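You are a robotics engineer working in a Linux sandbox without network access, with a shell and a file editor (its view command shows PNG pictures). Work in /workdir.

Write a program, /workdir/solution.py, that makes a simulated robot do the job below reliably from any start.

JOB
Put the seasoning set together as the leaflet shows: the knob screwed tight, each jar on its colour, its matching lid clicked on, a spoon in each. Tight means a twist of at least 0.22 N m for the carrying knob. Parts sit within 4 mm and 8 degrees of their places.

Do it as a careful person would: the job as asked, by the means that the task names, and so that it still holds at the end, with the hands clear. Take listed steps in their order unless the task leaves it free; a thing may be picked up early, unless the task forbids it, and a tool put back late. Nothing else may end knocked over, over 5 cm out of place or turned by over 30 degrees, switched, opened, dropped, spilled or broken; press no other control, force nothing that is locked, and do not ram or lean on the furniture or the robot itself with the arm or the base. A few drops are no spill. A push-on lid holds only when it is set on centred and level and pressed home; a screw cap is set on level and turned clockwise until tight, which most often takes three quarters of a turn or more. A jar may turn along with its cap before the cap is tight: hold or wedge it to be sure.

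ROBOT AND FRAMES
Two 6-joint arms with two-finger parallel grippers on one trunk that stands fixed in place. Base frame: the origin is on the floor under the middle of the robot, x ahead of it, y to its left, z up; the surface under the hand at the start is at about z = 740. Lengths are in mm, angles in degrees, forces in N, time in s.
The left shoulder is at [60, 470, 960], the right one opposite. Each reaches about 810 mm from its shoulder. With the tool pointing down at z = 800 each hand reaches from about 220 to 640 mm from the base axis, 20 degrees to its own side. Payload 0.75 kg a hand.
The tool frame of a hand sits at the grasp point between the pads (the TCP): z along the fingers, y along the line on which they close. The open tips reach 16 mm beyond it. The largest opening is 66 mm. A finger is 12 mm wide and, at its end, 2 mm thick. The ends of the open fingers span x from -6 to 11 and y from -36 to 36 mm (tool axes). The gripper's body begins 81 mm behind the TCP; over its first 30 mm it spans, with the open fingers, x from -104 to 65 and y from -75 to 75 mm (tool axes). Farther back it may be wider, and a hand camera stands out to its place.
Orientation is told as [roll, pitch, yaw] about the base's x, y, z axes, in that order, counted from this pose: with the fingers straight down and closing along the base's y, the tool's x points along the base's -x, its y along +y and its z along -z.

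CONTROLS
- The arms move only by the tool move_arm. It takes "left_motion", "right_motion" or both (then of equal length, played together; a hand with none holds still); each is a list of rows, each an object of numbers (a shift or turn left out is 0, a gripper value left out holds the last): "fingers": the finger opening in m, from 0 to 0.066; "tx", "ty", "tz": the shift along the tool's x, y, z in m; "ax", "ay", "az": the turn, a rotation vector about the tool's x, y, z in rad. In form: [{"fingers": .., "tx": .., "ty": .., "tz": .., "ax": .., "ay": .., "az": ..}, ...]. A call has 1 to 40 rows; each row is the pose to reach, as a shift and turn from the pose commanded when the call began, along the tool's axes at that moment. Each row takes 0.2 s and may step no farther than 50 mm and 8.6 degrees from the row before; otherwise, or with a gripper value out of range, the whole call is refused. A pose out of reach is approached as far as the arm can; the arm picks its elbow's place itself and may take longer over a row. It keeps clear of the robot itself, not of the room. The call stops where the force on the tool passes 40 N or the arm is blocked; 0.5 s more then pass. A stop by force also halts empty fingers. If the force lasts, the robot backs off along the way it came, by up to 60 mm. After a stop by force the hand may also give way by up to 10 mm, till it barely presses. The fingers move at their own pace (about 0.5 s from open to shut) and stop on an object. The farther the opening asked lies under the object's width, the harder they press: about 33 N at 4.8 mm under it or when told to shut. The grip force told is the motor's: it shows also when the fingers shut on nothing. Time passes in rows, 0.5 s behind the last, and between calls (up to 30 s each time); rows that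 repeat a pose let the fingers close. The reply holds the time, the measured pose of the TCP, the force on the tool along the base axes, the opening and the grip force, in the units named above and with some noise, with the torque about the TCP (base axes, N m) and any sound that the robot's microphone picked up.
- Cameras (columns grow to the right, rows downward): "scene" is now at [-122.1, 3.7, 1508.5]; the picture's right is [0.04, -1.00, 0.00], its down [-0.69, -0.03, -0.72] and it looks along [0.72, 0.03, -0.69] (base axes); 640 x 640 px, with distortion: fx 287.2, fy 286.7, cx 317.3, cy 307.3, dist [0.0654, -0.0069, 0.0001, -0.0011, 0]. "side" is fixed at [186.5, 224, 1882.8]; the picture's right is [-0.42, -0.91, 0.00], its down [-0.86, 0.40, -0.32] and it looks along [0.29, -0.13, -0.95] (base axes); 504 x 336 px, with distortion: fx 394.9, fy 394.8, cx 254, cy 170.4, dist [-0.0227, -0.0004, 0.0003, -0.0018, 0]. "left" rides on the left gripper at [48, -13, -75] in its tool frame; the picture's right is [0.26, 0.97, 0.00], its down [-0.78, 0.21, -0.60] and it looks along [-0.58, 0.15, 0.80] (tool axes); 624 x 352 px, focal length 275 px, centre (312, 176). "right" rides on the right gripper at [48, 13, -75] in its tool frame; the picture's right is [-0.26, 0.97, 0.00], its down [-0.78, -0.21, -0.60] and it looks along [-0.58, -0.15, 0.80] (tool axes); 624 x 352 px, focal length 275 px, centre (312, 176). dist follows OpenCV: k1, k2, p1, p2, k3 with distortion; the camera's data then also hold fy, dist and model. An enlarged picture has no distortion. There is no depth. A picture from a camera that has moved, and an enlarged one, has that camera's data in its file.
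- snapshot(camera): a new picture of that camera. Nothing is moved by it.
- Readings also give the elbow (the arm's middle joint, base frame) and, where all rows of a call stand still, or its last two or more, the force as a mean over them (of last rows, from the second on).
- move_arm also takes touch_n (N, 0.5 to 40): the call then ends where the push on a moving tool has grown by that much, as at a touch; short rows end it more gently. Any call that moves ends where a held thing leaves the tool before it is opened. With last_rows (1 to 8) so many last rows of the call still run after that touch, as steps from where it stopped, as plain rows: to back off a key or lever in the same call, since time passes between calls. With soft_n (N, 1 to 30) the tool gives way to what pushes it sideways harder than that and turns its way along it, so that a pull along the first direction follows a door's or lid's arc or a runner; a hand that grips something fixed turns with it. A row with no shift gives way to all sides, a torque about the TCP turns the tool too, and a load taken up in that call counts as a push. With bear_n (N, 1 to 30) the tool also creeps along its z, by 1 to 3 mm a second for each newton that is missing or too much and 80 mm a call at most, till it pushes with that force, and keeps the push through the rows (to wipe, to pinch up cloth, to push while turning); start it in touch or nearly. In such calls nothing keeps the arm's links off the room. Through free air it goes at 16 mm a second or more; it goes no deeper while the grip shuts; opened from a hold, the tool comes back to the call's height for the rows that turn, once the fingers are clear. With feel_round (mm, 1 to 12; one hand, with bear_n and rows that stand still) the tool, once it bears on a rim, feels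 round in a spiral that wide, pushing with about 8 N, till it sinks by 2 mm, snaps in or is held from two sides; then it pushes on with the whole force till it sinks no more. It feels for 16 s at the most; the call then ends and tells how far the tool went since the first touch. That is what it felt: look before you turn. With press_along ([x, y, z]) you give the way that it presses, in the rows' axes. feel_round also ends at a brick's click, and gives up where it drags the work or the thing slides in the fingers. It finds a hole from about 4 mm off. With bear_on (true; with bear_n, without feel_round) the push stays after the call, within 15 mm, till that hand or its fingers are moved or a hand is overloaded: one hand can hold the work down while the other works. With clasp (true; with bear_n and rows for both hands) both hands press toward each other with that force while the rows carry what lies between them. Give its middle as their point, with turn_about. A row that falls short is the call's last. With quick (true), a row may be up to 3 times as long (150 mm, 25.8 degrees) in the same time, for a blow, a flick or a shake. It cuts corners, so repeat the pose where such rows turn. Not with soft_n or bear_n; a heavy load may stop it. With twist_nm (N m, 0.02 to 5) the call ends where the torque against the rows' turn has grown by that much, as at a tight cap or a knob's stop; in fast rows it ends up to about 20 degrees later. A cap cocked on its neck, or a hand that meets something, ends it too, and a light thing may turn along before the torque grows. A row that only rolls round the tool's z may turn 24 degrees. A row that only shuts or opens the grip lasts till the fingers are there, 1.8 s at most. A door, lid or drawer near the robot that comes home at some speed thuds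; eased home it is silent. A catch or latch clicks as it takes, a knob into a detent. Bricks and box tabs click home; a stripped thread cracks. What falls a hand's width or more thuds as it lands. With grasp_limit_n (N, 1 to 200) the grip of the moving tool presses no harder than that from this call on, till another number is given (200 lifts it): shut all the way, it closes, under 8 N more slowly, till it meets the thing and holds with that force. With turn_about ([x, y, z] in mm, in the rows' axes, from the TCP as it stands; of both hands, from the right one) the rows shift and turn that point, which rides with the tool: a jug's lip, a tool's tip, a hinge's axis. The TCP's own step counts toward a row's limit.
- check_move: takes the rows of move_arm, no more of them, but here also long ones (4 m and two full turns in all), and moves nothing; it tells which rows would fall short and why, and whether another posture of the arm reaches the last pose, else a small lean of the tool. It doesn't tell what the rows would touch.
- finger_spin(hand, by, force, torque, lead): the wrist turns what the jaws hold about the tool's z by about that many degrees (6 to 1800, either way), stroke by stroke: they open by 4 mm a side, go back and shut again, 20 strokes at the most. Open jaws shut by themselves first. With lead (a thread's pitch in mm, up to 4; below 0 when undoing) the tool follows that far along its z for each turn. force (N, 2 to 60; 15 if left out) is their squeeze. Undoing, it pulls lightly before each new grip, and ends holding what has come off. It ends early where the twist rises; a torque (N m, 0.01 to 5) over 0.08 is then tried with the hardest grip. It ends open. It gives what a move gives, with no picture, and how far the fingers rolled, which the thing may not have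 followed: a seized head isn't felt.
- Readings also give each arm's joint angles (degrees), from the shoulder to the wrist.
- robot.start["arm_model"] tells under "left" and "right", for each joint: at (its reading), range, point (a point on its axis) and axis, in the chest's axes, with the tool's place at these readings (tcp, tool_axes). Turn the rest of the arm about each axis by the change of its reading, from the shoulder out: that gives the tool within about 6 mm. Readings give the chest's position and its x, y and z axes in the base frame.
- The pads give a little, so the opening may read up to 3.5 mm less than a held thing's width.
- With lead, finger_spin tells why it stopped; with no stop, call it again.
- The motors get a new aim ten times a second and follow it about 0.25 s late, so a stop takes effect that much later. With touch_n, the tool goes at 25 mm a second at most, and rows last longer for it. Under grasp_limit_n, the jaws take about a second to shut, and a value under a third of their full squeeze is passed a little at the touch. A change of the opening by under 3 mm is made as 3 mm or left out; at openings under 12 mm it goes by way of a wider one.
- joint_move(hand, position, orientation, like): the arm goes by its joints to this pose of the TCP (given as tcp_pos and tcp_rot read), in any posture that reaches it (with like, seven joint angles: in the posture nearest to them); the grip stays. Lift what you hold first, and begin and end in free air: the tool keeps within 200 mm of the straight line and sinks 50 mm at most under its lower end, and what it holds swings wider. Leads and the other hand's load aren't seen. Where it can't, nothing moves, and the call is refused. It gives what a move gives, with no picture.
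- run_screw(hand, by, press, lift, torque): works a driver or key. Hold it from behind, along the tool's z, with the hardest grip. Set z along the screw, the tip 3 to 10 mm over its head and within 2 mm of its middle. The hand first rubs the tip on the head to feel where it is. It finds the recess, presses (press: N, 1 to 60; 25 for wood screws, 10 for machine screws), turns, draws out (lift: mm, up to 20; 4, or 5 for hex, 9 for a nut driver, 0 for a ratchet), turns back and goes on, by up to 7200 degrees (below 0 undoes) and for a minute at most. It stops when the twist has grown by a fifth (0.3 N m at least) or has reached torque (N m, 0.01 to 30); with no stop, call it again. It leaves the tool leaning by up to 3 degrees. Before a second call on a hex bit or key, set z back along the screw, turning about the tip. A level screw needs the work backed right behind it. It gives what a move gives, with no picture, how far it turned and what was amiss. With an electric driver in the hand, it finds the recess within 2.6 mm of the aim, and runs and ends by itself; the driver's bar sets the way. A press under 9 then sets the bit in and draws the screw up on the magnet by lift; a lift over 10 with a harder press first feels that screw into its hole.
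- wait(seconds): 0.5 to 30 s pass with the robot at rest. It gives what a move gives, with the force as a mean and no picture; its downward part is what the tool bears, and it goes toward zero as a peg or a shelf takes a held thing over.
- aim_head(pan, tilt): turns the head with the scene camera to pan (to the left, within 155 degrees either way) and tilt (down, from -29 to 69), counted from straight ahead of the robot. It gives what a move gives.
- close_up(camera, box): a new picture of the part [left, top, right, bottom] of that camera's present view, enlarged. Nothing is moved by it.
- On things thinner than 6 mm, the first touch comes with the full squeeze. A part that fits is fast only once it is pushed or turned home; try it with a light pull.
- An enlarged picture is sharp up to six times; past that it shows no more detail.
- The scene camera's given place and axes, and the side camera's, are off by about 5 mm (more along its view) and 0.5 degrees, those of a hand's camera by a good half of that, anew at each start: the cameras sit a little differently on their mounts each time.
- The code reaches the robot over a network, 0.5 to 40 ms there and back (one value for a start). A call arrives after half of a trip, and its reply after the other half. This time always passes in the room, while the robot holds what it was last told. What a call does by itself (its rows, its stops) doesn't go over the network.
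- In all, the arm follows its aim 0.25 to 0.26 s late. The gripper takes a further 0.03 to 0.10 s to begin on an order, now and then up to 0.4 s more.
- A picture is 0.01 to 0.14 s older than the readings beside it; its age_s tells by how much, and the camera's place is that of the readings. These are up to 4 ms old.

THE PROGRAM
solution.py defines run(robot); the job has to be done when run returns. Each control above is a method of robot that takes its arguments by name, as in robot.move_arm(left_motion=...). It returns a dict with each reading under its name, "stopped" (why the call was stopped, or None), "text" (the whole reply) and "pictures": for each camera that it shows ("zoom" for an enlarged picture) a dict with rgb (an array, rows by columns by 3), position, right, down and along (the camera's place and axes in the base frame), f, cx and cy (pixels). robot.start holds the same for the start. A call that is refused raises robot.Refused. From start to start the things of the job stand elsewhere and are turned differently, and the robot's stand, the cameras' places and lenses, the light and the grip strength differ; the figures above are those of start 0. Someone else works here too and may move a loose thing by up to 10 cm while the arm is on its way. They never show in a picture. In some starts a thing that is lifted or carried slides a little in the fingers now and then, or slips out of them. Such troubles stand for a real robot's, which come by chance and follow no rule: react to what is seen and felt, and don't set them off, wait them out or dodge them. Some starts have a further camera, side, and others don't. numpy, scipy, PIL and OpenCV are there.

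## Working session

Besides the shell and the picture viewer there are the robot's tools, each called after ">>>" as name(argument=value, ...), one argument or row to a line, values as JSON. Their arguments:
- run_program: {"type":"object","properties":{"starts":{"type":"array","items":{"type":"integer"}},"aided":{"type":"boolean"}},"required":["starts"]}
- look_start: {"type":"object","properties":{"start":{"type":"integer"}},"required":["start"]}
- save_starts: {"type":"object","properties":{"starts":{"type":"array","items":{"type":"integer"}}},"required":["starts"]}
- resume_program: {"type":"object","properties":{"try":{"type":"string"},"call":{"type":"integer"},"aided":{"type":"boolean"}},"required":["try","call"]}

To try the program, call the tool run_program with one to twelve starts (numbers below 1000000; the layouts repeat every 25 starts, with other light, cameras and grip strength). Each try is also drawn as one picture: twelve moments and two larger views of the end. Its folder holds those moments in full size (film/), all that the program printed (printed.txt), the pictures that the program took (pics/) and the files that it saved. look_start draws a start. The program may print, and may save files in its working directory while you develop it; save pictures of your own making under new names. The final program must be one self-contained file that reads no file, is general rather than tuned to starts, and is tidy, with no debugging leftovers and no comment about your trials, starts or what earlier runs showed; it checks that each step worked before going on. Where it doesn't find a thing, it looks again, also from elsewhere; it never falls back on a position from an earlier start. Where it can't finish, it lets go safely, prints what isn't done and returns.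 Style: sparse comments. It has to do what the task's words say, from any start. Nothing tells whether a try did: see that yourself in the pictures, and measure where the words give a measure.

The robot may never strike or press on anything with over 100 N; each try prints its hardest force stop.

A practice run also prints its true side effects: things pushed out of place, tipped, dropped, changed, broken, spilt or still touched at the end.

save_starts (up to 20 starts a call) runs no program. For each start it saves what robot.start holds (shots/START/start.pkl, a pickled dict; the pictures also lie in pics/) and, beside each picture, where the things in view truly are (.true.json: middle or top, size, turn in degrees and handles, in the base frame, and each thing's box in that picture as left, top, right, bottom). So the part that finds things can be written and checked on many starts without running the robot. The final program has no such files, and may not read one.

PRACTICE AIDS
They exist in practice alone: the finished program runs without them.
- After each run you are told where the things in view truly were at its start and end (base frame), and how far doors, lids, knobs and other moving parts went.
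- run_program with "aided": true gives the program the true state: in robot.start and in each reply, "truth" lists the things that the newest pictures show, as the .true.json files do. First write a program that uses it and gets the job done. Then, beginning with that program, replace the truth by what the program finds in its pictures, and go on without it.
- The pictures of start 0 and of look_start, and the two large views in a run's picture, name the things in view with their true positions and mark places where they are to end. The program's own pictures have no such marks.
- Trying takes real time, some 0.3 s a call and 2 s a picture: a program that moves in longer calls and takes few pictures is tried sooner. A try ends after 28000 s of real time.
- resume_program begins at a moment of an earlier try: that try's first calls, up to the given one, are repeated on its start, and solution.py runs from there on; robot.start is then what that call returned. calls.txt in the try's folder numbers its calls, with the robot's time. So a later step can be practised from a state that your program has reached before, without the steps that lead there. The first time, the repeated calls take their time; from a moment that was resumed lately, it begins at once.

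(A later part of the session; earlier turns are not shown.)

```bash
cd /workdir; cat > /tmp/t.py <<'EOF'
import json,glob,pickle
for s in range(15):
    seen={}
    for f in sorted(glob.glob(f'shots/{s}/pics/*.true.json')):
        for t in json.load(open(f))['things']:
            seen[(t['name'],tuple(t['centre']))]=t
    st=pickle.load(open(f'shots/{s}/start.pkl','rb'))
    print('START',s, list(st['pictures']), st['head pan, tilt'], st['pictures']['scene']['position'], st['pictures']['scene']['f'], st['left_tcp_pos'], st['right_tcp_pos'], st['chest position'])
    for k in sorted(seen):
        t=seen[k]; print('   ',t['name'],t['centre'],t['size'],t['yaw'],t['tilt'],t['foot_top_z'])
EOF
python3 /tmp/t.py
```

```text
START 0 ['scene', 'right', 'left', 'side'] [2.5, 43.6] [-122.1    3.7 1508.5] 287.2 [389.6, 147.4, 978.9] [372.2, -187.8, 984.4] [0.1, 0.1, 960.1]
    blue spoon jar [622.0, -203.0, 775.0] [52.0, 52.0, 70.0] -167.0 0 [740.0, 810.0]
    carrying knob [375.0, 78.0, 756.0] [34.0, 34.0, 32.0] -19.0 0 [740.0, 772.0]
    green jar lid [637.0, -342.0, 747.0] [52.0, 52.0, 14.0] 119.0 0 [740.0, 754.0]
    green spoon jar [683.0, -83.0, 775.0] [52.0, 52.0, 70.0] -24.0 0 [740.0, 810.0]
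    jar guard [517.0, 187.0, 754.0] [166.0, 166.0, 28.0] -4.0 0 [740.0, 768.0]
    long spacer [343.0, -76.0, 775.0] [18.0, 18.0, 70.0] 94.0 0 [740.0, 810.0]
    red jar lid [525.0, -178.0, 747.0] [52.0, 52.0, 14.0] 104.0 0 [740.0, 754.0]
    red spoon jar [432.0, -365.0, 775.0] [52.0, 52.0, 70.0] 132.0 0 [740.0, 810.0]
    seasoning stand base [511.0, -15.0, 815.0] [166.0, 166.0, 150.0] -89.0 0 [740.0, 890.0]
    short spacer [308.0, -146.0, 751.0] [18.0, 18.0, 22.0] -127.0 0 [740.0, 762.0]
    stopper spoon [420.0, 459.0, 756.0] [25.0, 25.0, 78.0] 104.0 101 [736.0, 775.0]
    stopper spoon [563.0, 540.0, 755.0] [25.0, 25.0, 78.0] -12.0 101 [734.0, 777.0]
    stopper spoon [633.0, 348.0, 756.0] [25.0, 25.0, 78.0] -24.0 101 [736.0, 775.0]
    stopper spoon [675.0, 294.0, 755.0] [25.0, 25.0, 78.0] -111.0 101 [734.0, 777.0]
    yellow jar lid [331.0, -388.0, 747.0] [52.0, 52.0, 14.0] -106.0 0 [740.0, 754.0]
    yellow spoon jar [343.0, 2.0, 775.0] [52.0, 52.0, 70.0] 177.0 0 [740.0, 810.0]
START 1 ['scene', 'right', 'left', 'side'] [-5.8, 43.5] [-122.4   -8.6 1508.6] 292.8 [311.3, 167.1, 1073.8] [263.9, -117.5, 1070.2] [-0.0, 0.1, 959.9]
    blue spoon jar [351.0, -62.0, 775.0] [52.0, 52.0, 70.0] 97.0 0 [740.0, 810.0]
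    carrying knob [300.0, 5.0, 756.0] [34.0, 34.0, 32.0] 178.0 0 [740.0, 772.0]
    green jar lid [427.0, -417.0, 747.0] [52.0, 52.0, 14.0] 97.0 0 [740.0, 754.0]
    green spoon jar [443.0, -207.0, 775.0] [52.0, 52.0, 70.0] 65.0 0 [740.0, 810.0]
    jar guard [535.0, 181.0, 754.0] [166.0, 166.0, 28.0] 86.0 0 [740.0, 768.0]
    long spacer [652.0, 329.0, 775.0] [18.0, 18.0, 70.0] 82.0 0 [740.0, 810.0]
    red jar lid [382.0, -332.0, 747.0] [52.0, 52.0, 14.0] 36.0 0 [740.0, 754.0]
    red spoon jar [587.0, -205.0, 775.0] [52.0, 52.0, 70.0] -98.0 0 [740.0, 810.0]
    seasoning stand base [535.0, -47.0, 815.0] [166.0, 166.0, 150.0] 21.0 0 [740.0, 890.0]
    short spacer [394.0, 107.0, 751.0] [18.0, 18.0, 22.0] 85.0 0 [740.0, 762.0]
    stopper spoon [366.0, 27.0, 755.0] [25.0, 25.0, 78.0] -153.0 101 [734.0, 777.0]
    stopper spoon [368.0, 199.0, 756.0] [25.0, 25.0, 78.0] -20.0 101 [736.0, 775.0]
    stopper spoon [413.0, 239.0, 755.0] [25.0, 25.0, 78.0] -168.0 101 [734.0, 777.0]
    stopper spoon [518.0, 381.0, 756.0] [25.0, 25.0, 78.0] 23.0 101 [736.0, 775.0]
    yellow jar lid [289.0, -450.0, 747.0] [52.0, 52.0, 14.0] 9.0 0 [740.0, 754.0]
    yellow spoon jar [334.0, -173.0, 775.0] [52.0, 52.0, 70.0] -168.0 0 [740.0, 810.0]
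START 2 ['scene', 'right', 'left', 'side'] [4.4, 51.8] [-129.8    6.  1496.9] 279.3 [360.1, 211.4, 1062.0] [283.9, -54.0, 1074.0] [-0.0, -0.0, 959.9]
    blue spoon jar [361.0, -346.0, 775.0] [52.0, 52.0, 70.0] -176.0 0 [740.0, 810.0]
    carrying knob [294.0, 130.0, 756.0] [34.0, 34.0, 32.0] -174.0 0 [740.0, 772.0]
    green jar lid [387.0, -82.0, 747.0] [52.0, 52.0, 14.0] -103.0 0 [740.0, 754.0]
    green spoon jar [631.0, -276.0, 775.0] [52.0, 52.0, 70.0] -104.0 0 [740.0, 810.0]
    jar guard [474.0, 301.0, 754.0] [166.0, 166.0, 28.0] -90.0 0 [740.0, 768.0]
    long spacer [617.0, 330.0, 775.0] [18.0, 18.0, 70.0] -145.0 0 [740.0, 810.0]
    red jar lid [292.0, -2.0, 747.0] [52.0, 52.0, 14.0] 179.0 0 [740.0, 754.0]
    red spoon jar [519.0, -160.0, 775.0] [52.0, 52.0, 70.0] -54.0 0 [740.0, 810.0]
    seasoning stand base [524.0, 28.0, 815.0] [166.0, 166.0, 150.0] 85.0 0 [740.0, 890.0]
    short spacer [359.0, 131.0, 751.0] [18.0, 18.0, 22.0] 134.0 0 [740.0, 762.0]
    stopper spoon [353.0, 377.0, 755.0] [25.0, 25.0, 78.0] 83.0 101 [734.0, 777.0]
    stopper spoon [364.0, 489.0, 755.0] [25.0, 25.0, 78.0] -170.0 101 [734.0, 777.0]
    stopper spoon [373.0, 441.0, 786.0] [25.0, 25.0, 78.0] 121.0 8 [745.0, 827.0]
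    stopper spoon [551.0, 171.0, 755.0] [25.0, 25.0, 78.0] -10.0 101 [734.0, 777.0]
    yellow jar lid [481.0, -313.0, 747.0] [52.0, 52.0, 14.0] -86.0 0 [740.0, 754.0]
    yellow spoon jar [362.0, -178.0, 775.0] [52.0, 52.0, 70.0] -22.0 0 [740.0, 810.0]
START 3 ['scene', 'right', 'left', 'side'] [6.1, 61.3] [-140.6    7.1 1484.9] 269.0 [338.3, 244.9, 1081.6] [335.7, -105.6, 991.6] [0.1, -0.0, 960.0]
    blue spoon jar [624.0, -34.0, 775.0] [52.0, 52.0, 70.0] 109.0 0 [740.0, 810.0]
    carrying knob [626.0, 136.0, 756.0] [34.0, 34.0, 32.0] 15.0 0 [740.0, 772.0]
    green jar lid [307.0, 125.0, 747.0] [52.0, 52.0, 14.0] -1.0 0 [740.0, 754.0]
    green spoon jar [288.0, -230.0, 775.0] [52.0, 52.0, 70.0] 127.0 0 [740.0, 810.0]
    jar guard [462.0, 276.0, 754.0] [166.0, 166.0, 28.0] -85.0 0 [740.0, 768.0]
    long spacer [282.0, 193.0, 783.0] [18.0, 18.0, 70.0] 16.0 0 [748.0, 818.0]
    red jar lid [602.0, -122.0, 747.0] [52.0, 52.0, 14.0] -65.0 0 [740.0, 754.0]
    red spoon jar [428.0, -166.0, 775.0] [52.0, 52.0, 70.0] -153.0 0 [740.0, 810.0]
    seasoning stand base [470.0, 38.0, 815.0] [166.0, 166.0, 150.0] -84.0 0 [740.0, 890.0]
    short spacer [347.0, 465.0, 751.0] [18.0, 18.0, 22.0] -56.0 0 [740.0, 762.0]
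    stopper spoon [293.0, 383.0, 755.0] [25.0, 25.0, 78.0] 0.0 101 [734.0, 777.0]
    stopper spoon [341.0, 272.0, 755.0] [25.0, 25.0, 78.0] 120.0 101 [734.0, 777.0]
    stopper spoon [441.0, 496.0, 756.0] [25.0, 25.0, 78.0] -122.0 101 [736.0, 775.0]
    stopper spoon [616.0, 262.0, 755.0] [25.0, 25.0, 78.0] 165.0 101 [734.0, 777.0]
    yellow jar lid [332.0, -327.0, 747.0] [52.0, 52.0, 14.0] -48.0 0 [740.0, 754.0]
    yellow spoon jar [665.0, -281.0, 775.0] [52.0, 52.0, 70.0] 39.0 0 [740.0, 810.0]
START 4 ['scene', 'right', 'left', 'side'] [-6.9, 55.7] [-134.2   -8.9 1491.7] 269.9 [283.3, 53.6, 1057.2] [345.8, -234.0, 1044.1] [-0.0, 0.1, 960.0]
    blue spoon jar [543.0, -268.0, 775.0] [52.0, 52.0, 70.0] -23.0 0 [740.0, 810.0]
    carrying knob [311.0, 0.0, 756.0] [34.0, 34.0, 32.0] -66.0 0 [740.0, 772.0]
    green jar lid [634.0, -145.0, 747.0] [52.0, 52.0, 14.0] -116.0 0 [740.0, 754.0]
    green spoon jar [382.0, -500.0, 775.0] [52.0, 52.0, 70.0] 92.0 0 [740.0, 810.0]
    jar guard [595.0, 115.0, 754.0] [166.0, 166.0, 28.0] 165.0 0 [740.0, 768.0]
    long spacer [337.0, -138.0, 775.0] [18.0, 18.0, 70.0] -130.0 0 [740.0, 810.0]
    red jar lid [363.0, -263.0, 747.0] [52.0, 52.0, 14.0] 134.0 0 [740.0, 754.0]
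    red spoon jar [654.0, -273.0, 775.0] [52.0, 52.0, 70.0] -83.0 0 [740.0, 810.0]
    seasoning stand base [480.0, -90.0, 815.0] [166.0, 166.0, 150.0] -90.0 0 [740.0, 890.0]
    short spacer [460.0, 190.0, 751.0] [18.0, 18.0, 22.0] 69.0 0 [740.0, 762.0]
    stopper spoon [371.0, 110.0, 755.0] [25.0, 25.0, 78.0] 37.0 101 [734.0, 777.0]
    stopper spoon [395.0, 359.0, 755.0] [25.0, 25.0, 78.0] -154.0 101 [734.0, 777.0]
    stopper spoon [421.0, 121.0, 756.0] [25.0, 25.0, 78.0] -168.0 101 [736.0, 775.0]
    stopper spoon [432.0, 38.0, 755.0] [25.0, 25.0, 78.0] -151.0 101 [734.0, 777.0]
    yellow jar lid [368.0, -375.0, 747.0] [52.0, 52.0, 14.0] -135.0 0 [740.0, 754.0]
    yellow spoon jar [607.0, -446.0, 775.0] [52.0, 52.0, 70.0] -14.0 0 [740.0, 810.0]
START 5 ['scene', 'right', 'left', 'side'] [1.0, 49.4] [-1.2710e+02  1.4000e+00  1.5003e+03] 259.7 [393.3, 137.5, 955.5] [312.9, -162.9, 1039.1] [0.1, -0.1, 959.9]
    blue spoon jar [693.0, -174.0, 775.0] [52.0, 52.0, 70.0] 129.0 0 [740.0, 810.0]
    carrying knob [312.0, -45.0, 756.0] [34.0, 34.0, 32.0] -23.0 0 [740.0, 772.0]
    green jar lid [411.0, -119.0, 747.0] [52.0, 52.0, 14.0] -176.0 0 [740.0, 754.0]
    green spoon jar [687.0, -253.0, 775.0] [52.0, 52.0, 70.0] -3.0 0 [740.0, 810.0]
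    jar guard [507.0, 207.0, 754.0] [166.0, 166.0, 28.0] -85.0 0 [740.0, 768.0]
    long spacer [314.0, 43.0, 775.0] [18.0, 18.0, 70.0] -92.0 0 [740.0, 810.0]
    red jar lid [408.0, 35.0, 747.0] [52.0, 52.0, 14.0] -123.0 0 [740.0, 754.0]
    red spoon jar [532.0, -230.0, 775.0] [52.0, 52.0, 70.0] 6.0 0 [740.0, 810.0]
    seasoning stand base [563.0, -3.0, 815.0] [166.0, 166.0, 150.0] 79.0 0 [740.0, 890.0]
    short spacer [338.0, 98.0, 751.0] [18.0, 18.0, 22.0] 155.0 0 [740.0, 762.0]
    stopper spoon [420.0, 446.0, 755.0] [25.0, 25.0, 78.0] 20.0 101 [734.0, 777.0]
    stopper spoon [460.0, 504.0, 755.0] [25.0, 25.0, 78.0] 137.0 101 [734.0, 777.0]
    stopper spoon [659.0, 155.0, 756.0] [25.0, 25.0, 78.0] -90.0 101 [736.0, 775.0]
    stopper spoon [684.0, 343.0, 755.0] [25.0, 25.0, 78.0] -63.0 101 [734.0, 777.0]
    yellow jar lid [348.0, -365.0, 747.0] [52.0, 52.0, 14.0] -114.0 0 [740.0, 754.0]
    yellow spoon jar [517.0, -367.0, 775.0] [52.0, 52.0, 70.0] 143.0 0 [740.0, 810.0]
START 6 ['scene', 'right', 'left', 'side'] [2.6, 64.3] [-143.9    2.9 1481.5] 260.4 [337.9, 99.7, 1026.3] [308.3, -173.2, 1061.2] [0.1, 0.1, 959.9]
    blue spoon jar [422.0, -259.0, 775.0] [52.0, 52.0, 70.0] -114.0 0 [740.0, 810.0]
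    carrying knob [510.0, -130.0, 756.0] [34.0, 34.0, 32.0] 150.0 0 [740.0, 772.0]
    green jar lid [295.0, -383.0, 747.0] [52.0, 52.0, 14.0] -95.0 0 [740.0, 754.0]
    green spoon jar [210.0, -210.0, 775.0] [52.0, 52.0, 70.0] -173.0 0 [740.0, 810.0]
    jar guard [434.0, 224.0, 754.0] [166.0, 166.0, 28.0] -92.0 0 [740.0, 768.0]
    long spacer [262.0, -26.0, 775.0] [18.0, 18.0, 70.0] -119.0 0 [740.0, 810.0]
    red jar lid [307.0, -264.0, 747.0] [52.0, 52.0, 14.0] -65.0 0 [740.0, 754.0]
    red spoon jar [563.0, -55.0, 775.0] [52.0, 52.0, 70.0] -53.0 0 [740.0, 810.0]
    seasoning stand base [386.0, 18.0, 815.0] [166.0, 166.0, 150.0] -99.0 0 [740.0, 890.0]
    short spacer [302.0, 465.0, 751.0] [18.0, 18.0, 22.0] -164.0 0 [740.0, 762.0]
    stopper spoon [400.0, 481.0, 755.0] [25.0, 25.0, 78.0] -115.0 101 [734.0, 777.0]
    stopper spoon [489.0, 466.0, 756.0] [25.0, 25.0, 78.0] 81.0 101 [736.0, 775.0]
    stopper spoon [578.0, 267.0, 756.0] [25.0, 25.0, 78.0] -161.0 101 [736.0, 775.0]
    stopper spoon [618.0, 374.0, 756.0] [25.0, 25.0, 78.0] 32.0 101 [736.0, 775.0]
    yellow jar lid [394.0, -354.0, 747.0] [52.0, 52.0, 14.0] -2.0 0 [740.0, 754.0]
    yellow spoon jar [359.0, -125.0, 775.0] [52.0, 52.0, 70.0] -168.0 0 [740.0, 810.0]
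START 7 ['scene', 'right', 'left', 'side'] [-5.7, 48.1] [-126.4   -8.  1502. ] 252.1 [279.4, 71.5, 1051.2] [337.8, -245.8, 1064.8] [0.3, -0.1, 960.0]
    blue spoon jar [679.0, -149.0, 775.0] [52.0, 52.0, 70.0] 116.0 0 [740.0, 810.0]
    carrying knob [392.0, -96.0, 756.0] [34.0, 34.0, 32.0] 154.0 0 [740.0, 772.0]
    green jar lid [657.0, -329.0, 747.0] [52.0, 52.0, 14.0] -171.0 0 [740.0, 754.0]
    green spoon jar [548.0, -344.0, 775.0] [52.0, 52.0, 70.0] -166.0 0 [740.0, 810.0]
    jar guard [537.0, 108.0, 754.0] [166.0, 166.0, 28.0] -90.0 0 [740.0, 768.0]
    long spacer [293.0, 235.0, 775.0] [18.0, 18.0, 70.0] 143.0 0 [740.0, 810.0]
    red jar lid [399.0, -223.0, 747.0] [52.0, 52.0, 14.0] -47.0 0 [740.0, 754.0]
    red spoon jar [437.0, -425.0, 775.0] [52.0, 52.0, 70.0] 81.0 0 [740.0, 810.0]
    seasoning stand base [541.0, -167.0, 815.0] [166.0, 166.0, 150.0] 179.0 0 [740.0, 890.0]
    short spacer [417.0, 76.0, 751.0] [18.0, 18.0, 22.0] -129.0 0 [740.0, 762.0]
    stopper spoon [294.0, 154.0, 755.0] [25.0, 25.0, 78.0] -158.0 101 [734.0, 777.0]
    stopper spoon [352.0, 260.0, 755.0] [25.0, 25.0, 78.0] 150.0 101 [734.0, 777.0]
    stopper spoon [392.0, 369.0, 756.0] [25.0, 25.0, 78.0] -20.0 101 [736.0, 775.0]
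    stopper spoon [680.0, 160.0, 755.0] [25.0, 25.0, 78.0] 26.0 101 [734.0, 777.0]
    yellow jar lid [425.0, -318.0, 747.0] [52.0, 52.0, 14.0] -41.0 0 [740.0, 754.0]
    yellow spoon jar [339.0, -345.0, 775.0] [52.0, 52.0, 70.0] 81.0 0 [740.0, 810.0]
START 8 ['scene', 'right', 'left', 'side'] [-7.8, 54.4] [-132.9  -10.2 1493.5] 255.8 [327.6, 131.6, 987.1] [435.9, -266.2, 975.1] [0.1, 0.1, 960.0]
    blue spoon jar [451.0, -325.0, 775.0] [52.0, 52.0, 70.0] -145.0 0 [740.0, 810.0]
    carrying knob [375.0, 12.0, 756.0] [34.0, 34.0, 32.0] 130.0 0 [740.0, 772.0]
    green jar lid [572.0, -202.0, 747.0] [52.0, 52.0, 14.0] 130.0 0 [740.0, 754.0]
    green spoon jar [670.0, -188.0, 775.0] [52.0, 52.0, 70.0] -72.0 0 [740.0, 810.0]
    jar guard [493.0, 160.0, 754.0] [166.0, 166.0, 28.0] -84.0 0 [740.0, 768.0]
    long spacer [327.0, -95.0, 775.0] [18.0, 18.0, 70.0] -121.0 0 [740.0, 810.0]
    red jar lid [617.0, -307.0, 747.0] [52.0, 52.0, 14.0] 122.0 0 [740.0, 754.0]
    red spoon jar [352.0, -322.0, 775.0] [52.0, 52.0, 70.0] -100.0 0 [740.0, 810.0]
    seasoning stand base [534.0, -43.0, 815.0] [166.0, 166.0, 150.0] -93.0 0 [740.0, 890.0]
    short spacer [307.0, 229.0, 751.0] [18.0, 18.0, 22.0] 87.0 0 [740.0, 762.0]
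    stopper spoon [497.0, 395.0, 756.0] [25.0, 25.0, 78.0] 92.0 101 [736.0, 775.0]
    stopper spoon [584.0, 288.0, 755.0] [25.0, 25.0, 78.0] 152.0 101 [734.0, 777.0]
    stopper spoon [618.0, 94.0, 756.0] [25.0, 25.0, 78.0] -117.0 101 [736.0, 775.0]
    stopper spoon [633.0, 416.0, 755.0] [25.0, 25.0, 78.0] 143.0 101 [734.0, 777.0]
    yellow jar lid [415.0, -442.0, 747.0] [52.0, 52.0, 14.0] 117.0 0 [740.0, 754.0]
    yellow spoon jar [598.0, -397.0, 775.0] [52.0, 52.0, 70.0] -88.0 0 [740.0, 810.0]
START 9 ['scene', 'right', 'left', 'side'] [-5.0, 53.9] [-132.    -6.6 1494.1] 259.0 [336.2, 105.7, 992.7] [371.4, -190.4, 982.0] [0.0, -0.1, 960.1]
    blue jar lid [432.0, -338.0, 747.0] [52.0, 52.0, 14.0] 19.0 0 [740.0, 754.0]
    blue spoon jar [418.0, -187.0, 775.0] [52.0, 52.0, 70.0] -91.0 0 [740.0, 810.0]
    carrying knob [352.0, 269.0, 756.0] [34.0, 34.0, 32.0] -29.0 0 [740.0, 772.0]
    green jar lid [335.0, -194.0, 747.0] [52.0, 52.0, 14.0] -85.0 0 [740.0, 754.0]
    green spoon jar [568.0, -312.0, 775.0] [52.0, 52.0, 70.0] 104.0 0 [740.0, 810.0]
    jar guard [490.0, 129.0, 754.0] [166.0, 166.0, 28.0] -179.0 0 [740.0, 768.0]
    long spacer [492.0, -26.0, 775.0] [18.0, 18.0, 70.0] 62.0 0 [740.0, 810.0]
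    red jar lid [398.0, -455.0, 747.0] [52.0, 52.0, 14.0] -102.0 0 [740.0, 754.0]
    red spoon jar [589.0, -426.0, 775.0] [52.0, 52.0, 70.0] -19.0 0 [740.0, 810.0]
    seasoning stand base [629.0, -101.0, 815.0] [166.0, 166.0, 150.0] 100.0 0 [740.0, 890.0]
    short spacer [714.0, 218.0, 751.0] [18.0, 18.0, 22.0] 146.0 0 [740.0, 762.0]
    stopper spoon [297.0, 151.0, 755.0] [25.0, 25.0, 78.0] 21.0 101 [734.0, 777.0]
    stopper spoon [352.0, 357.0, 755.0] [25.0, 25.0, 78.0] -155.0 101 [734.0, 777.0]
    stopper spoon [730.0, 367.0, 755.0] [25.0, 25.0, 78.0] 141.0 101 [734.0, 777.0]
    yellow jar lid [498.0, -474.0, 747.0] [52.0, 52.0, 14.0] 53.0 0 [740.0, 754.0]
    yellow spoon jar [403.0, -72.0, 775.0] [52.0, 52.0, 70.0] 20.0 0 [740.0, 810.0]
START 10 ['scene', 'right', 'left', 'side'] [-7.9, 57.3] [-136.2   -9.9 1489.7] 290.0 [349.8, 39.1, 981.6] [336.8, -303.4, 1010.1] [0.1, -0.2, 959.9]
    blue spoon jar [601.0, -417.0, 775.0] [52.0, 52.0, 70.0] 155.0 0 [740.0, 810.0]
    carrying knob [368.0, -51.0, 756.0] [34.0, 34.0, 32.0] 2.0 0 [740.0, 772.0]
    green jar lid [493.0, -430.0, 747.0] [52.0, 52.0, 14.0] 81.0 0 [740.0, 754.0]
    green spoon jar [308.0, -317.0, 775.0] [52.0, 52.0, 70.0] 34.0 0 [740.0, 810.0]
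    jar guard [470.0, 128.0, 754.0] [166.0, 166.0, 28.0] -90.0 0 [740.0, 768.0]
    long spacer [411.0, -139.0, 775.0] [18.0, 18.0, 70.0] 100.0 0 [740.0, 810.0]
    red jar lid [290.0, -478.0, 747.0] [52.0, 52.0, 14.0] -85.0 0 [740.0, 754.0]
    red spoon jar [507.0, -350.0, 775.0] [52.0, 52.0, 70.0] -21.0 0 [740.0, 810.0]
    seasoning stand base [547.0, -180.0, 815.0] [166.0, 166.0, 150.0] 175.0 0 [740.0, 890.0]
    short spacer [361.0, 280.0, 751.0] [18.0, 18.0, 22.0] 54.0 0 [740.0, 762.0]
    stopper spoon [338.0, 115.0, 755.0] [25.0, 25.0, 78.0] 145.0 101 [734.0, 777.0]
    stopper spoon [349.0, 214.0, 756.0] [25.0, 25.0, 78.0] -48.0 101 [736.0, 775.0]
    stopper spoon [593.0, 334.0, 755.0] [25.0, 25.0, 78.0] 108.0 101 [734.0, 777.0]
    stopper spoon [635.0, 47.0, 756.0] [25.0, 25.0, 78.0] 177.0 101 [736.0, 775.0]
    yellow jar lid [680.0, -337.0, 747.0] [52.0, 52.0, 14.0] -174.0 0 [740.0, 754.0]
    yellow spoon jar [379.0, -212.0, 775.0] [52.0, 52.0, 70.0] 148.0 0 [740.0, 810.0]
START 11 ['scene', 'right', 'left', 'side'] [3.2, 43.9] [-122.4    4.7 1508.1] 306.8 [314.9, 159.6, 1028.6] [271.4, -98.7, 1060.0] [-0.0, 0.1, 960.1]
    blue spoon jar [443.0, -176.0, 775.0] [52.0, 52.0, 70.0] -88.0 0 [740.0, 810.0]
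    carrying knob [357.0, 145.0, 756.0] [34.0, 34.0, 32.0] 85.0 0 [740.0, 772.0]
    green jar lid [420.0, -379.0, 747.0] [52.0, 52.0, 14.0] -74.0 0 [740.0, 754.0]
    green spoon jar [398.0, -296.0, 775.0] [52.0, 52.0, 70.0] -103.0 0 [740.0, 810.0]
    jar guard [536.0, 287.0, 754.0] [166.0, 166.0, 28.0] -109.0 0 [740.0, 768.0]
    long spacer [263.0, 283.0, 775.0] [18.0, 18.0, 70.0] 161.0 0 [740.0, 810.0]
    red jar lid [351.0, -8.0, 747.0] [52.0, 52.0, 14.0] 78.0 0 [740.0, 754.0]
    red spoon jar [628.0, -103.0, 775.0] [52.0, 52.0, 70.0] 161.0 0 [740.0, 810.0]
    seasoning stand base [508.0, 53.0, 815.0] [166.0, 166.0, 150.0] 91.0 0 [740.0, 890.0]
    short spacer [280.0, -44.0, 751.0] [18.0, 18.0, 22.0] 5.0 0 [740.0, 762.0]
    stopper spoon [281.0, 418.0, 755.0] [25.0, 25.0, 78.0] -3.0 101 [734.0, 777.0]
    stopper spoon [339.0, 363.0, 756.0] [25.0, 25.0, 78.0] -85.0 101 [736.0, 775.0]
    stopper spoon [372.0, 264.0, 755.0] [25.0, 25.0, 78.0] 166.0 101 [734.0, 777.0]
    stopper spoon [574.0, 549.0, 755.0] [25.0, 25.0, 78.0] -102.0 101 [734.0, 777.0]
    yellow jar lid [321.0, -144.0, 747.0] [52.0, 52.0, 14.0] -72.0 0 [740.0, 754.0]
    yellow spoon jar [586.0, -192.0, 775.0] [52.0, 52.0, 70.0] -55.0 0 [740.0, 810.0]
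START 12 ['scene', 'right', 'left', 'side'] [-3.0, 58.1] [-136.4   -3.6 1488.8] 238.5 [282.8, 57.3, 1052.2] [307.8, -173.2, 1073.5] [-0.0, -0.2, 959.9]
    blue spoon jar [628.0, -287.0, 775.0] [52.0, 52.0, 70.0] -151.0 0 [740.0, 810.0]
    carrying knob [395.0, -114.0, 756.0] [34.0, 34.0, 32.0] -171.0 0 [740.0, 772.0]
    green jar lid [532.0, -399.0, 747.0] [52.0, 52.0, 14.0] -80.0 0 [740.0, 754.0]
    green spoon jar [444.0, -328.0, 775.0] [52.0, 52.0, 70.0] 65.0 0 [740.0, 810.0]
    jar guard [493.0, 126.0, 754.0] [166.0, 166.0, 28.0] -89.0 0 [740.0, 768.0]
    long spacer [638.0, 137.0, 775.0] [18.0, 18.0, 70.0] -12.0 0 [740.0, 810.0]
    red jar lid [472.0, -491.0, 747.0] [52.0, 52.0, 14.0] 0.0 0 [740.0, 754.0]
    red spoon jar [346.0, -216.0, 775.0] [52.0, 52.0, 70.0] -58.0 0 [740.0, 810.0]
    seasoning stand base [567.0, -78.0, 815.0] [166.0, 166.0, 150.0] -100.0 0 [740.0, 890.0]
    short spacer [358.0, 165.0, 748.0] [18.0, 18.0, 22.0] 89.0 90 [737.0, 760.0]
    stopper spoon [307.0, 233.0, 755.0] [25.0, 25.0, 78.0] 35.0 101 [734.0, 777.0]
    stopper spoon [325.0, 344.0, 755.0] [25.0, 25.0, 78.0] 62.0 101 [734.0, 777.0]
    stopper spoon [415.0, 322.0, 756.0] [25.0, 25.0, 78.0] 90.0 101 [735.0, 776.0]
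    stopper spoon [593.0, 307.0, 756.0] [25.0, 25.0, 78.0] -169.0 101 [736.0, 775.0]
    yellow jar lid [252.0, -97.0, 747.0] [52.0, 52.0, 14.0] -61.0 0 [740.0, 754.0]
    yellow spoon jar [522.0, -224.0, 775.0] [52.0, 52.0, 70.0] 111.0 0 [740.0, 810.0]
START 13 ['scene', 'right', 'left', 'side'] [1.4, 60.5] [-139.2    1.7 1485.8] 256.5 [317.9, 153.5, 1051.7] [325.6, -135.8, 1031.4] [0.0, 0.0, 960.0]
    blue spoon jar [505.0, -228.0, 775.0] [52.0, 52.0, 70.0] -120.0 0 [740.0, 810.0]
    carrying knob [249.0, 92.0, 756.0] [34.0, 34.0, 32.0] 98.0 0 [740.0, 772.0]
    green jar lid [287.0, -95.0, 747.0] [52.0, 52.0, 14.0] 79.0 0 [740.0, 754.0]
    green spoon jar [298.0, -333.0, 775.0] [52.0, 52.0, 70.0] -35.0 0 [740.0, 810.0]
    jar guard [450.0, 135.0, 754.0] [166.0, 166.0, 28.0] -170.0 0 [740.0, 768.0]
    long spacer [541.0, 435.0, 775.0] [18.0, 18.0, 70.0] 29.0 0 [740.0, 810.0]
    red jar lid [374.0, -76.0, 747.0] [52.0, 52.0, 14.0] 3.0 0 [740.0, 754.0]
    red spoon jar [608.0, -243.0, 775.0] [52.0, 52.0, 70.0] -1.0 0 [740.0, 810.0]
    seasoning stand base [529.0, -70.0, 815.0] [166.0, 166.0, 150.0] 2.0 0 [740.0, 890.0]
    short spacer [299.0, 11.0, 751.0] [18.0, 18.0, 22.0] -10.0 0 [740.0, 762.0]
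    stopper spoon [281.0, 402.0, 755.0] [25.0, 25.0, 78.0] -30.0 101 [734.0, 777.0]
    stopper spoon [597.0, 95.0, 756.0] [25.0, 25.0, 78.0] 42.0 101 [736.0, 775.0]
    stopper spoon [610.0, 205.0, 756.0] [25.0, 25.0, 78.0] -97.0 101 [736.0, 775.0]
    stopper spoon [617.0, 386.0, 755.0] [25.0, 25.0, 78.0] 133.0 101 [734.0, 777.0]
    yellow jar lid [425.0, -364.0, 747.0] [52.0, 52.0, 14.0] 4.0 0 [740.0, 754.0]
    yellow spoon jar [384.0, -259.0, 775.0] [52.0, 52.0, 70.0] 3.0 0 [740.0, 810.0]
START 14 ['scene', 'right', 'left', 'side'] [-2.2, 57.2] [-135.3   -2.7 1489.9] 309.0 [324.3, 139.2, 1022.0] [327.2, -131.8, 1031.3] [0.1, 0.0, 960.0]
    blue spoon jar [536.0, -313.0, 775.0] [52.0, 52.0, 70.0] -161.0 0 [740.0, 810.0]
    carrying knob [370.0, 221.0, 756.0] [34.0, 34.0, 32.0] -94.0 0 [740.0, 772.0]
    green jar lid [646.0, -126.0, 747.0] [52.0, 52.0, 14.0] 168.0 0 [740.0, 754.0]
    green spoon jar [386.0, -231.0, 775.0] [52.0, 52.0, 70.0] -160.0 0 [740.0, 810.0]
    jar guard [495.0, 179.0, 754.0] [166.0, 166.0, 28.0] -91.0 0 [740.0, 768.0]
    long spacer [307.0, 262.0, 775.0] [18.0, 18.0, 70.0] 35.0 0 [740.0, 810.0]
    red jar lid [285.0, -258.0, 747.0] [52.0, 52.0, 14.0] 1.0 0 [740.0, 754.0]
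    red spoon jar [289.0, -98.0, 775.0] [52.0, 52.0, 70.0] -165.0 0 [740.0, 810.0]
    seasoning stand base [504.0, -57.0, 815.0] [166.0, 166.0, 150.0] -88.0 0 [740.0, 890.0]
    short spacer [269.0, 307.0, 751.0] [18.0, 18.0, 22.0] -89.0 0 [740.0, 762.0]
    stopper spoon [409.0, 396.0, 755.0] [25.0, 25.0, 78.0] -133.0 101 [734.0, 777.0]
    stopper spoon [586.0, 330.0, 755.0] [25.0, 25.0, 78.0] -172.0 101 [734.0, 777.0]
    stopper spoon [617.0, 145.0, 755.0] [25.0, 25.0, 78.0] -2.0 101 [734.0, 777.0]
    stopper spoon [634.0, 231.0, 756.0] [25.0, 25.0, 78.0] 73.0 101 [736.0, 775.0]
    yellow jar lid [446.0, -443.0, 747.0] [52.0, 52.0, 14.0] 63.0 0 [740.0, 754.0]
    yellow spoon jar [322.0, -396.0, 775.0] [52.0, 52.0, 70.0] 52.0 0 [740.0, 810.0]
```

```bash
cd /workdir; mkdir -p work; cat > work/mont.py <<'EOF'
import pickle,cv2,numpy as np
def proj(c,P):
    d=np.array(P,float)-np.array(c['position'])
    x=d@np.array(c['right']);y=d@np.array(c['down']);z=d@np.array(c['along'])
    x=x/z;y=y/z
    if 'dist' in c:
        k1,k2,p1,p2,k3=c['dist']; r2=x*x+y*y
        f=1+k1*r2+k2*r2*r2+k3*r2**3
        x,y=x*f+2*p1*x*y+p2*(r2+2*x*x), y*f+p1*(r2+2*y*y)+2*p2*x*y
    return np.stack([c['f']*x+c['cx'],c.get('fy',c['f'])*y+c['cy']],-1)
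ims=[]
for s in range(15):
    st=pickle.load(open(f'shots/{s}/start.pkl','rb'))
    c=st['pictures']['scene']
    xs=np.arange(850,150,-1.6);ys=np.arange(700,-700,-1.6)
    Y,X=np.meshgrid(ys,xs)
    uv=proj(c,np.stack([X,Y,X*0+750],-1)).astype(np.float32)
    im=cv2.remap(c['rgb'],uv[...,0],uv[...,1],cv2.INTER_CUBIC)[...,::-1].copy()
    cv2.putText(im,str(s),(10,30),0,1,(0,0,255),2)
    ims.append(im)
ims.append(ims[0]*0)
for k in range(3):
    cv2.imwrite(f'work/m{k}.png',np.vstack([np.hstack(ims[k*6+i*2:k*6+i*2+2]) for i in range(3 if k<2 else 2)]))
EOF
python3 work/mont.py
```

```text
(no output)
```

View /workdir/work/m0.png

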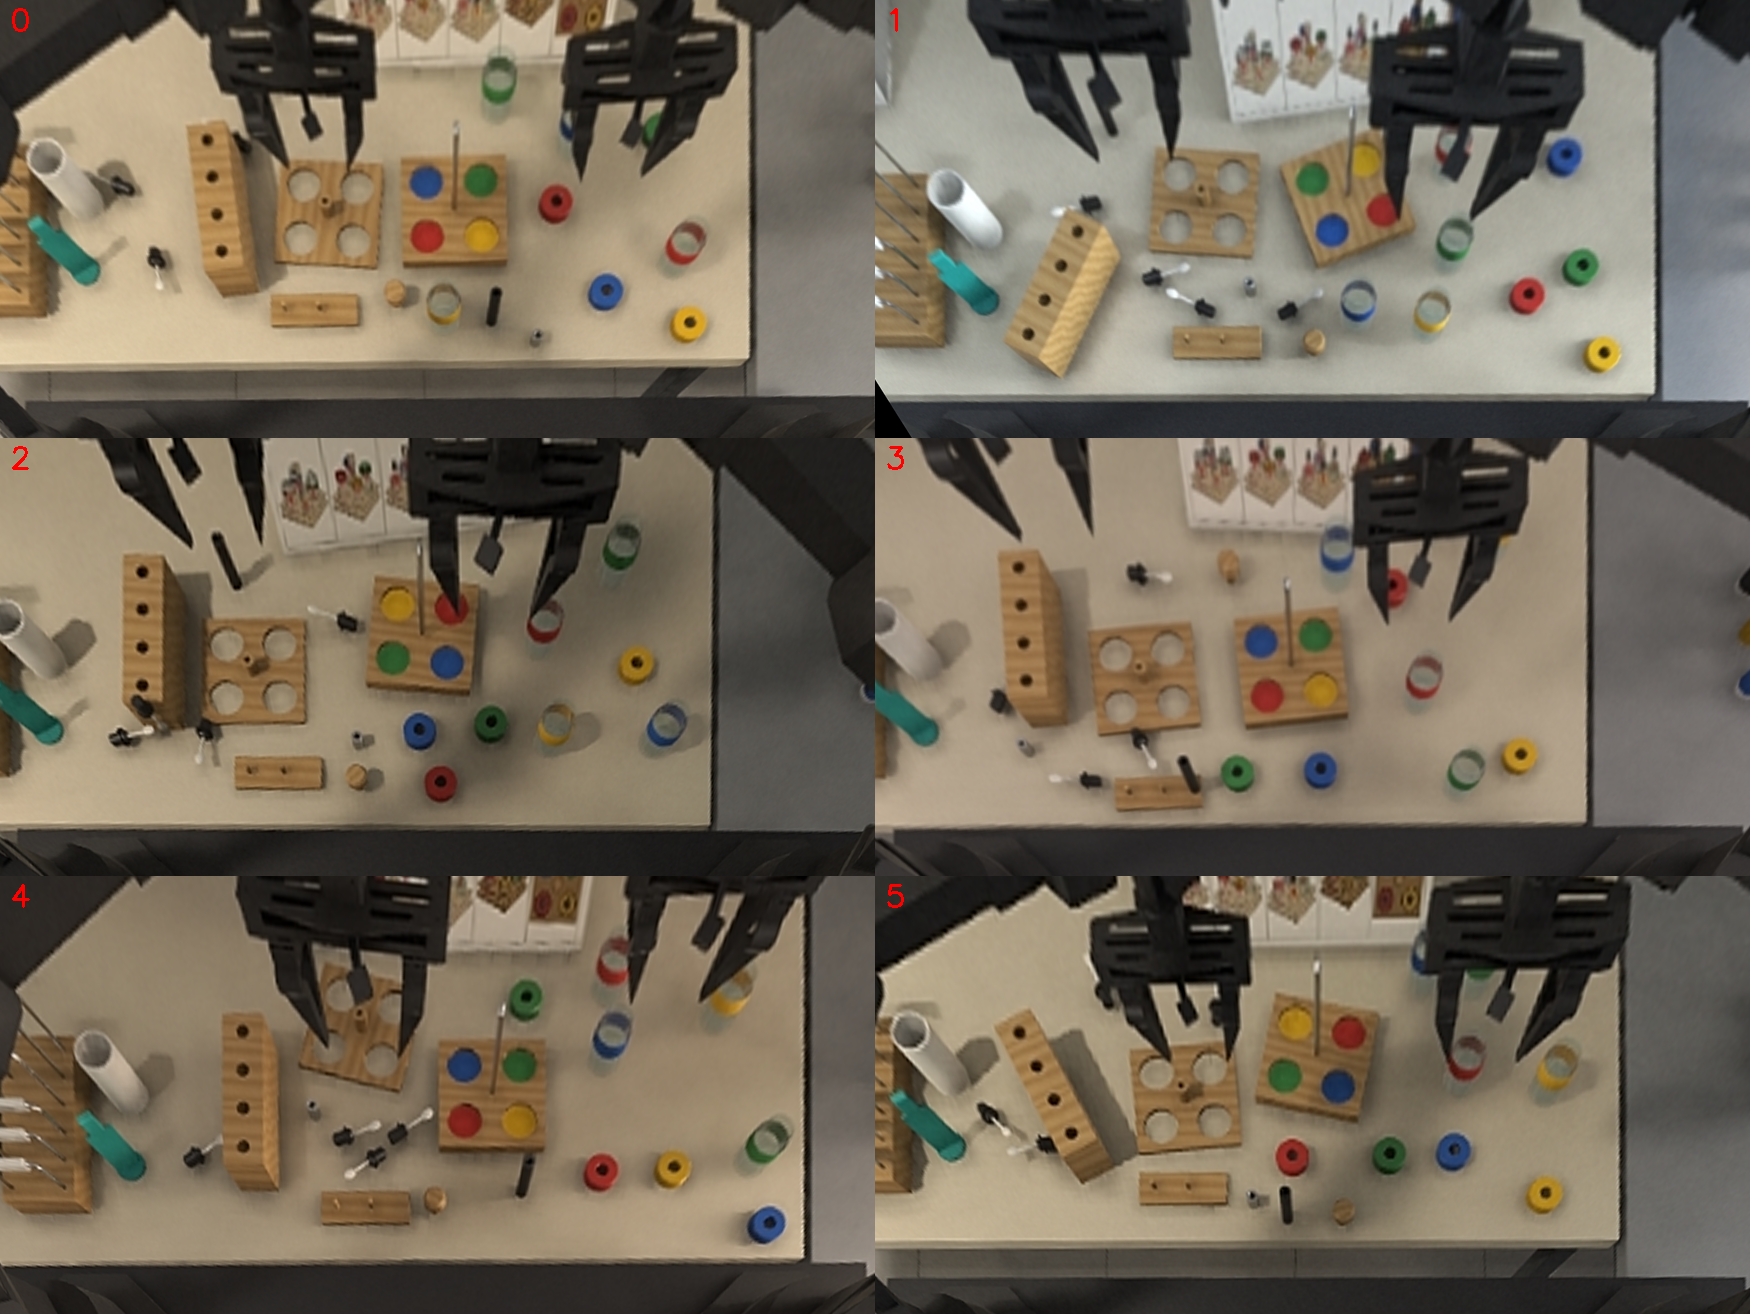

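View /workdir/work/m1.png

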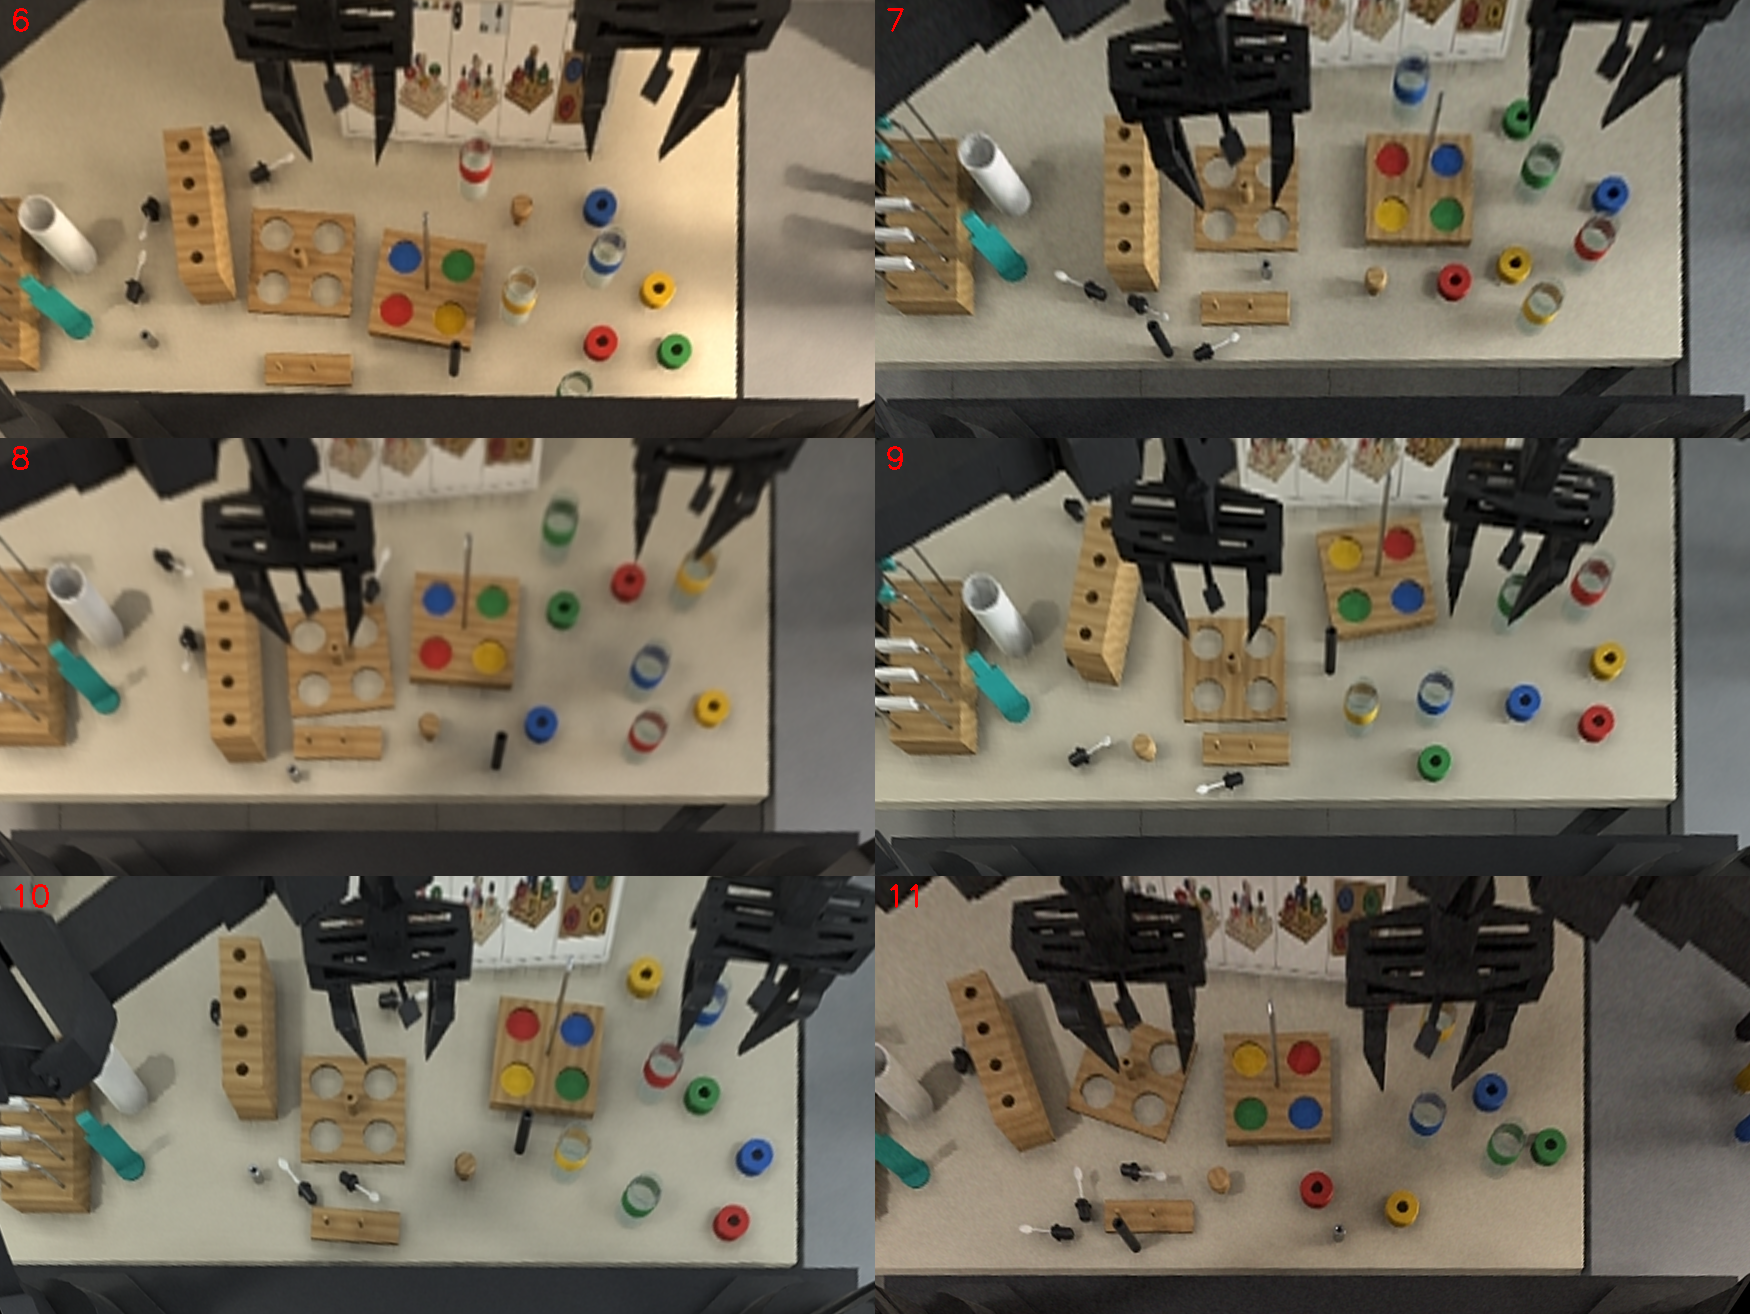

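```bash
cd /workdir; cat > solution.py <<'EOF'
import time, numpy as np
def show(r,t0):
    print('---',round(time.time()-t0,2), list(r.get('pictures',{})), r['stopped'])
    print(r['text'])
def run(robot):
    print([a for a in dir(robot) if not a.startswith('_')])
    t0=time.time()
    r=robot.move_arm(left_motion=[{'tz':-0.03},{'tz':-0.06}]); show(r,t0)
    t0=time.time()
    r=robot.wait(seconds=0.5); show(r,t0)
    t0=time.time()
    r=robot.move_arm(left_motion=[{'ty':0.001}]); show(r,t0)
    t0=time.time()
    r=robot.check_move(left_motion=[{'ty':0.3},{'tx':-0.9}]); show(r,t0); print(r.keys())
    t0=time.time()
    r=robot.snapshot(camera='left'); show(r,t0); print(r.keys())
    t0=time.time()
    r=robot.close_up(camera='left',box=[200,60,424,186]); show(r,t0); print(r['pictures']['zoom']['rgb'].shape)
    t0=time.time()
    r=robot.close_up(camera='left',box=[200,60,400,260]); show(r,t0); print(r['pictures']['zoom']['rgb'].shape)
    t0=time.time()
    r=robot.joint_move(hand='right',position=[300,-600,1100],orientation=[0,0,0]); show(r,t0)
    t0=time.time()
    r=robot.aim_head(pan=0,tilt=50); show(r,t0)
    t0=time.time()
    r=robot.close_up(camera='scene',box=[170,220,470,380]); show(r,t0); print(r['pictures']['zoom']['rgb'].shape)
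    t0=time.time()
    x=0
    for i in range(3000000): x+=i
    print('cpu',time.time()-t0)
    import os,sys; print(os.cpu_count(), sys.version)
EOF
```

```text
(no output)
```

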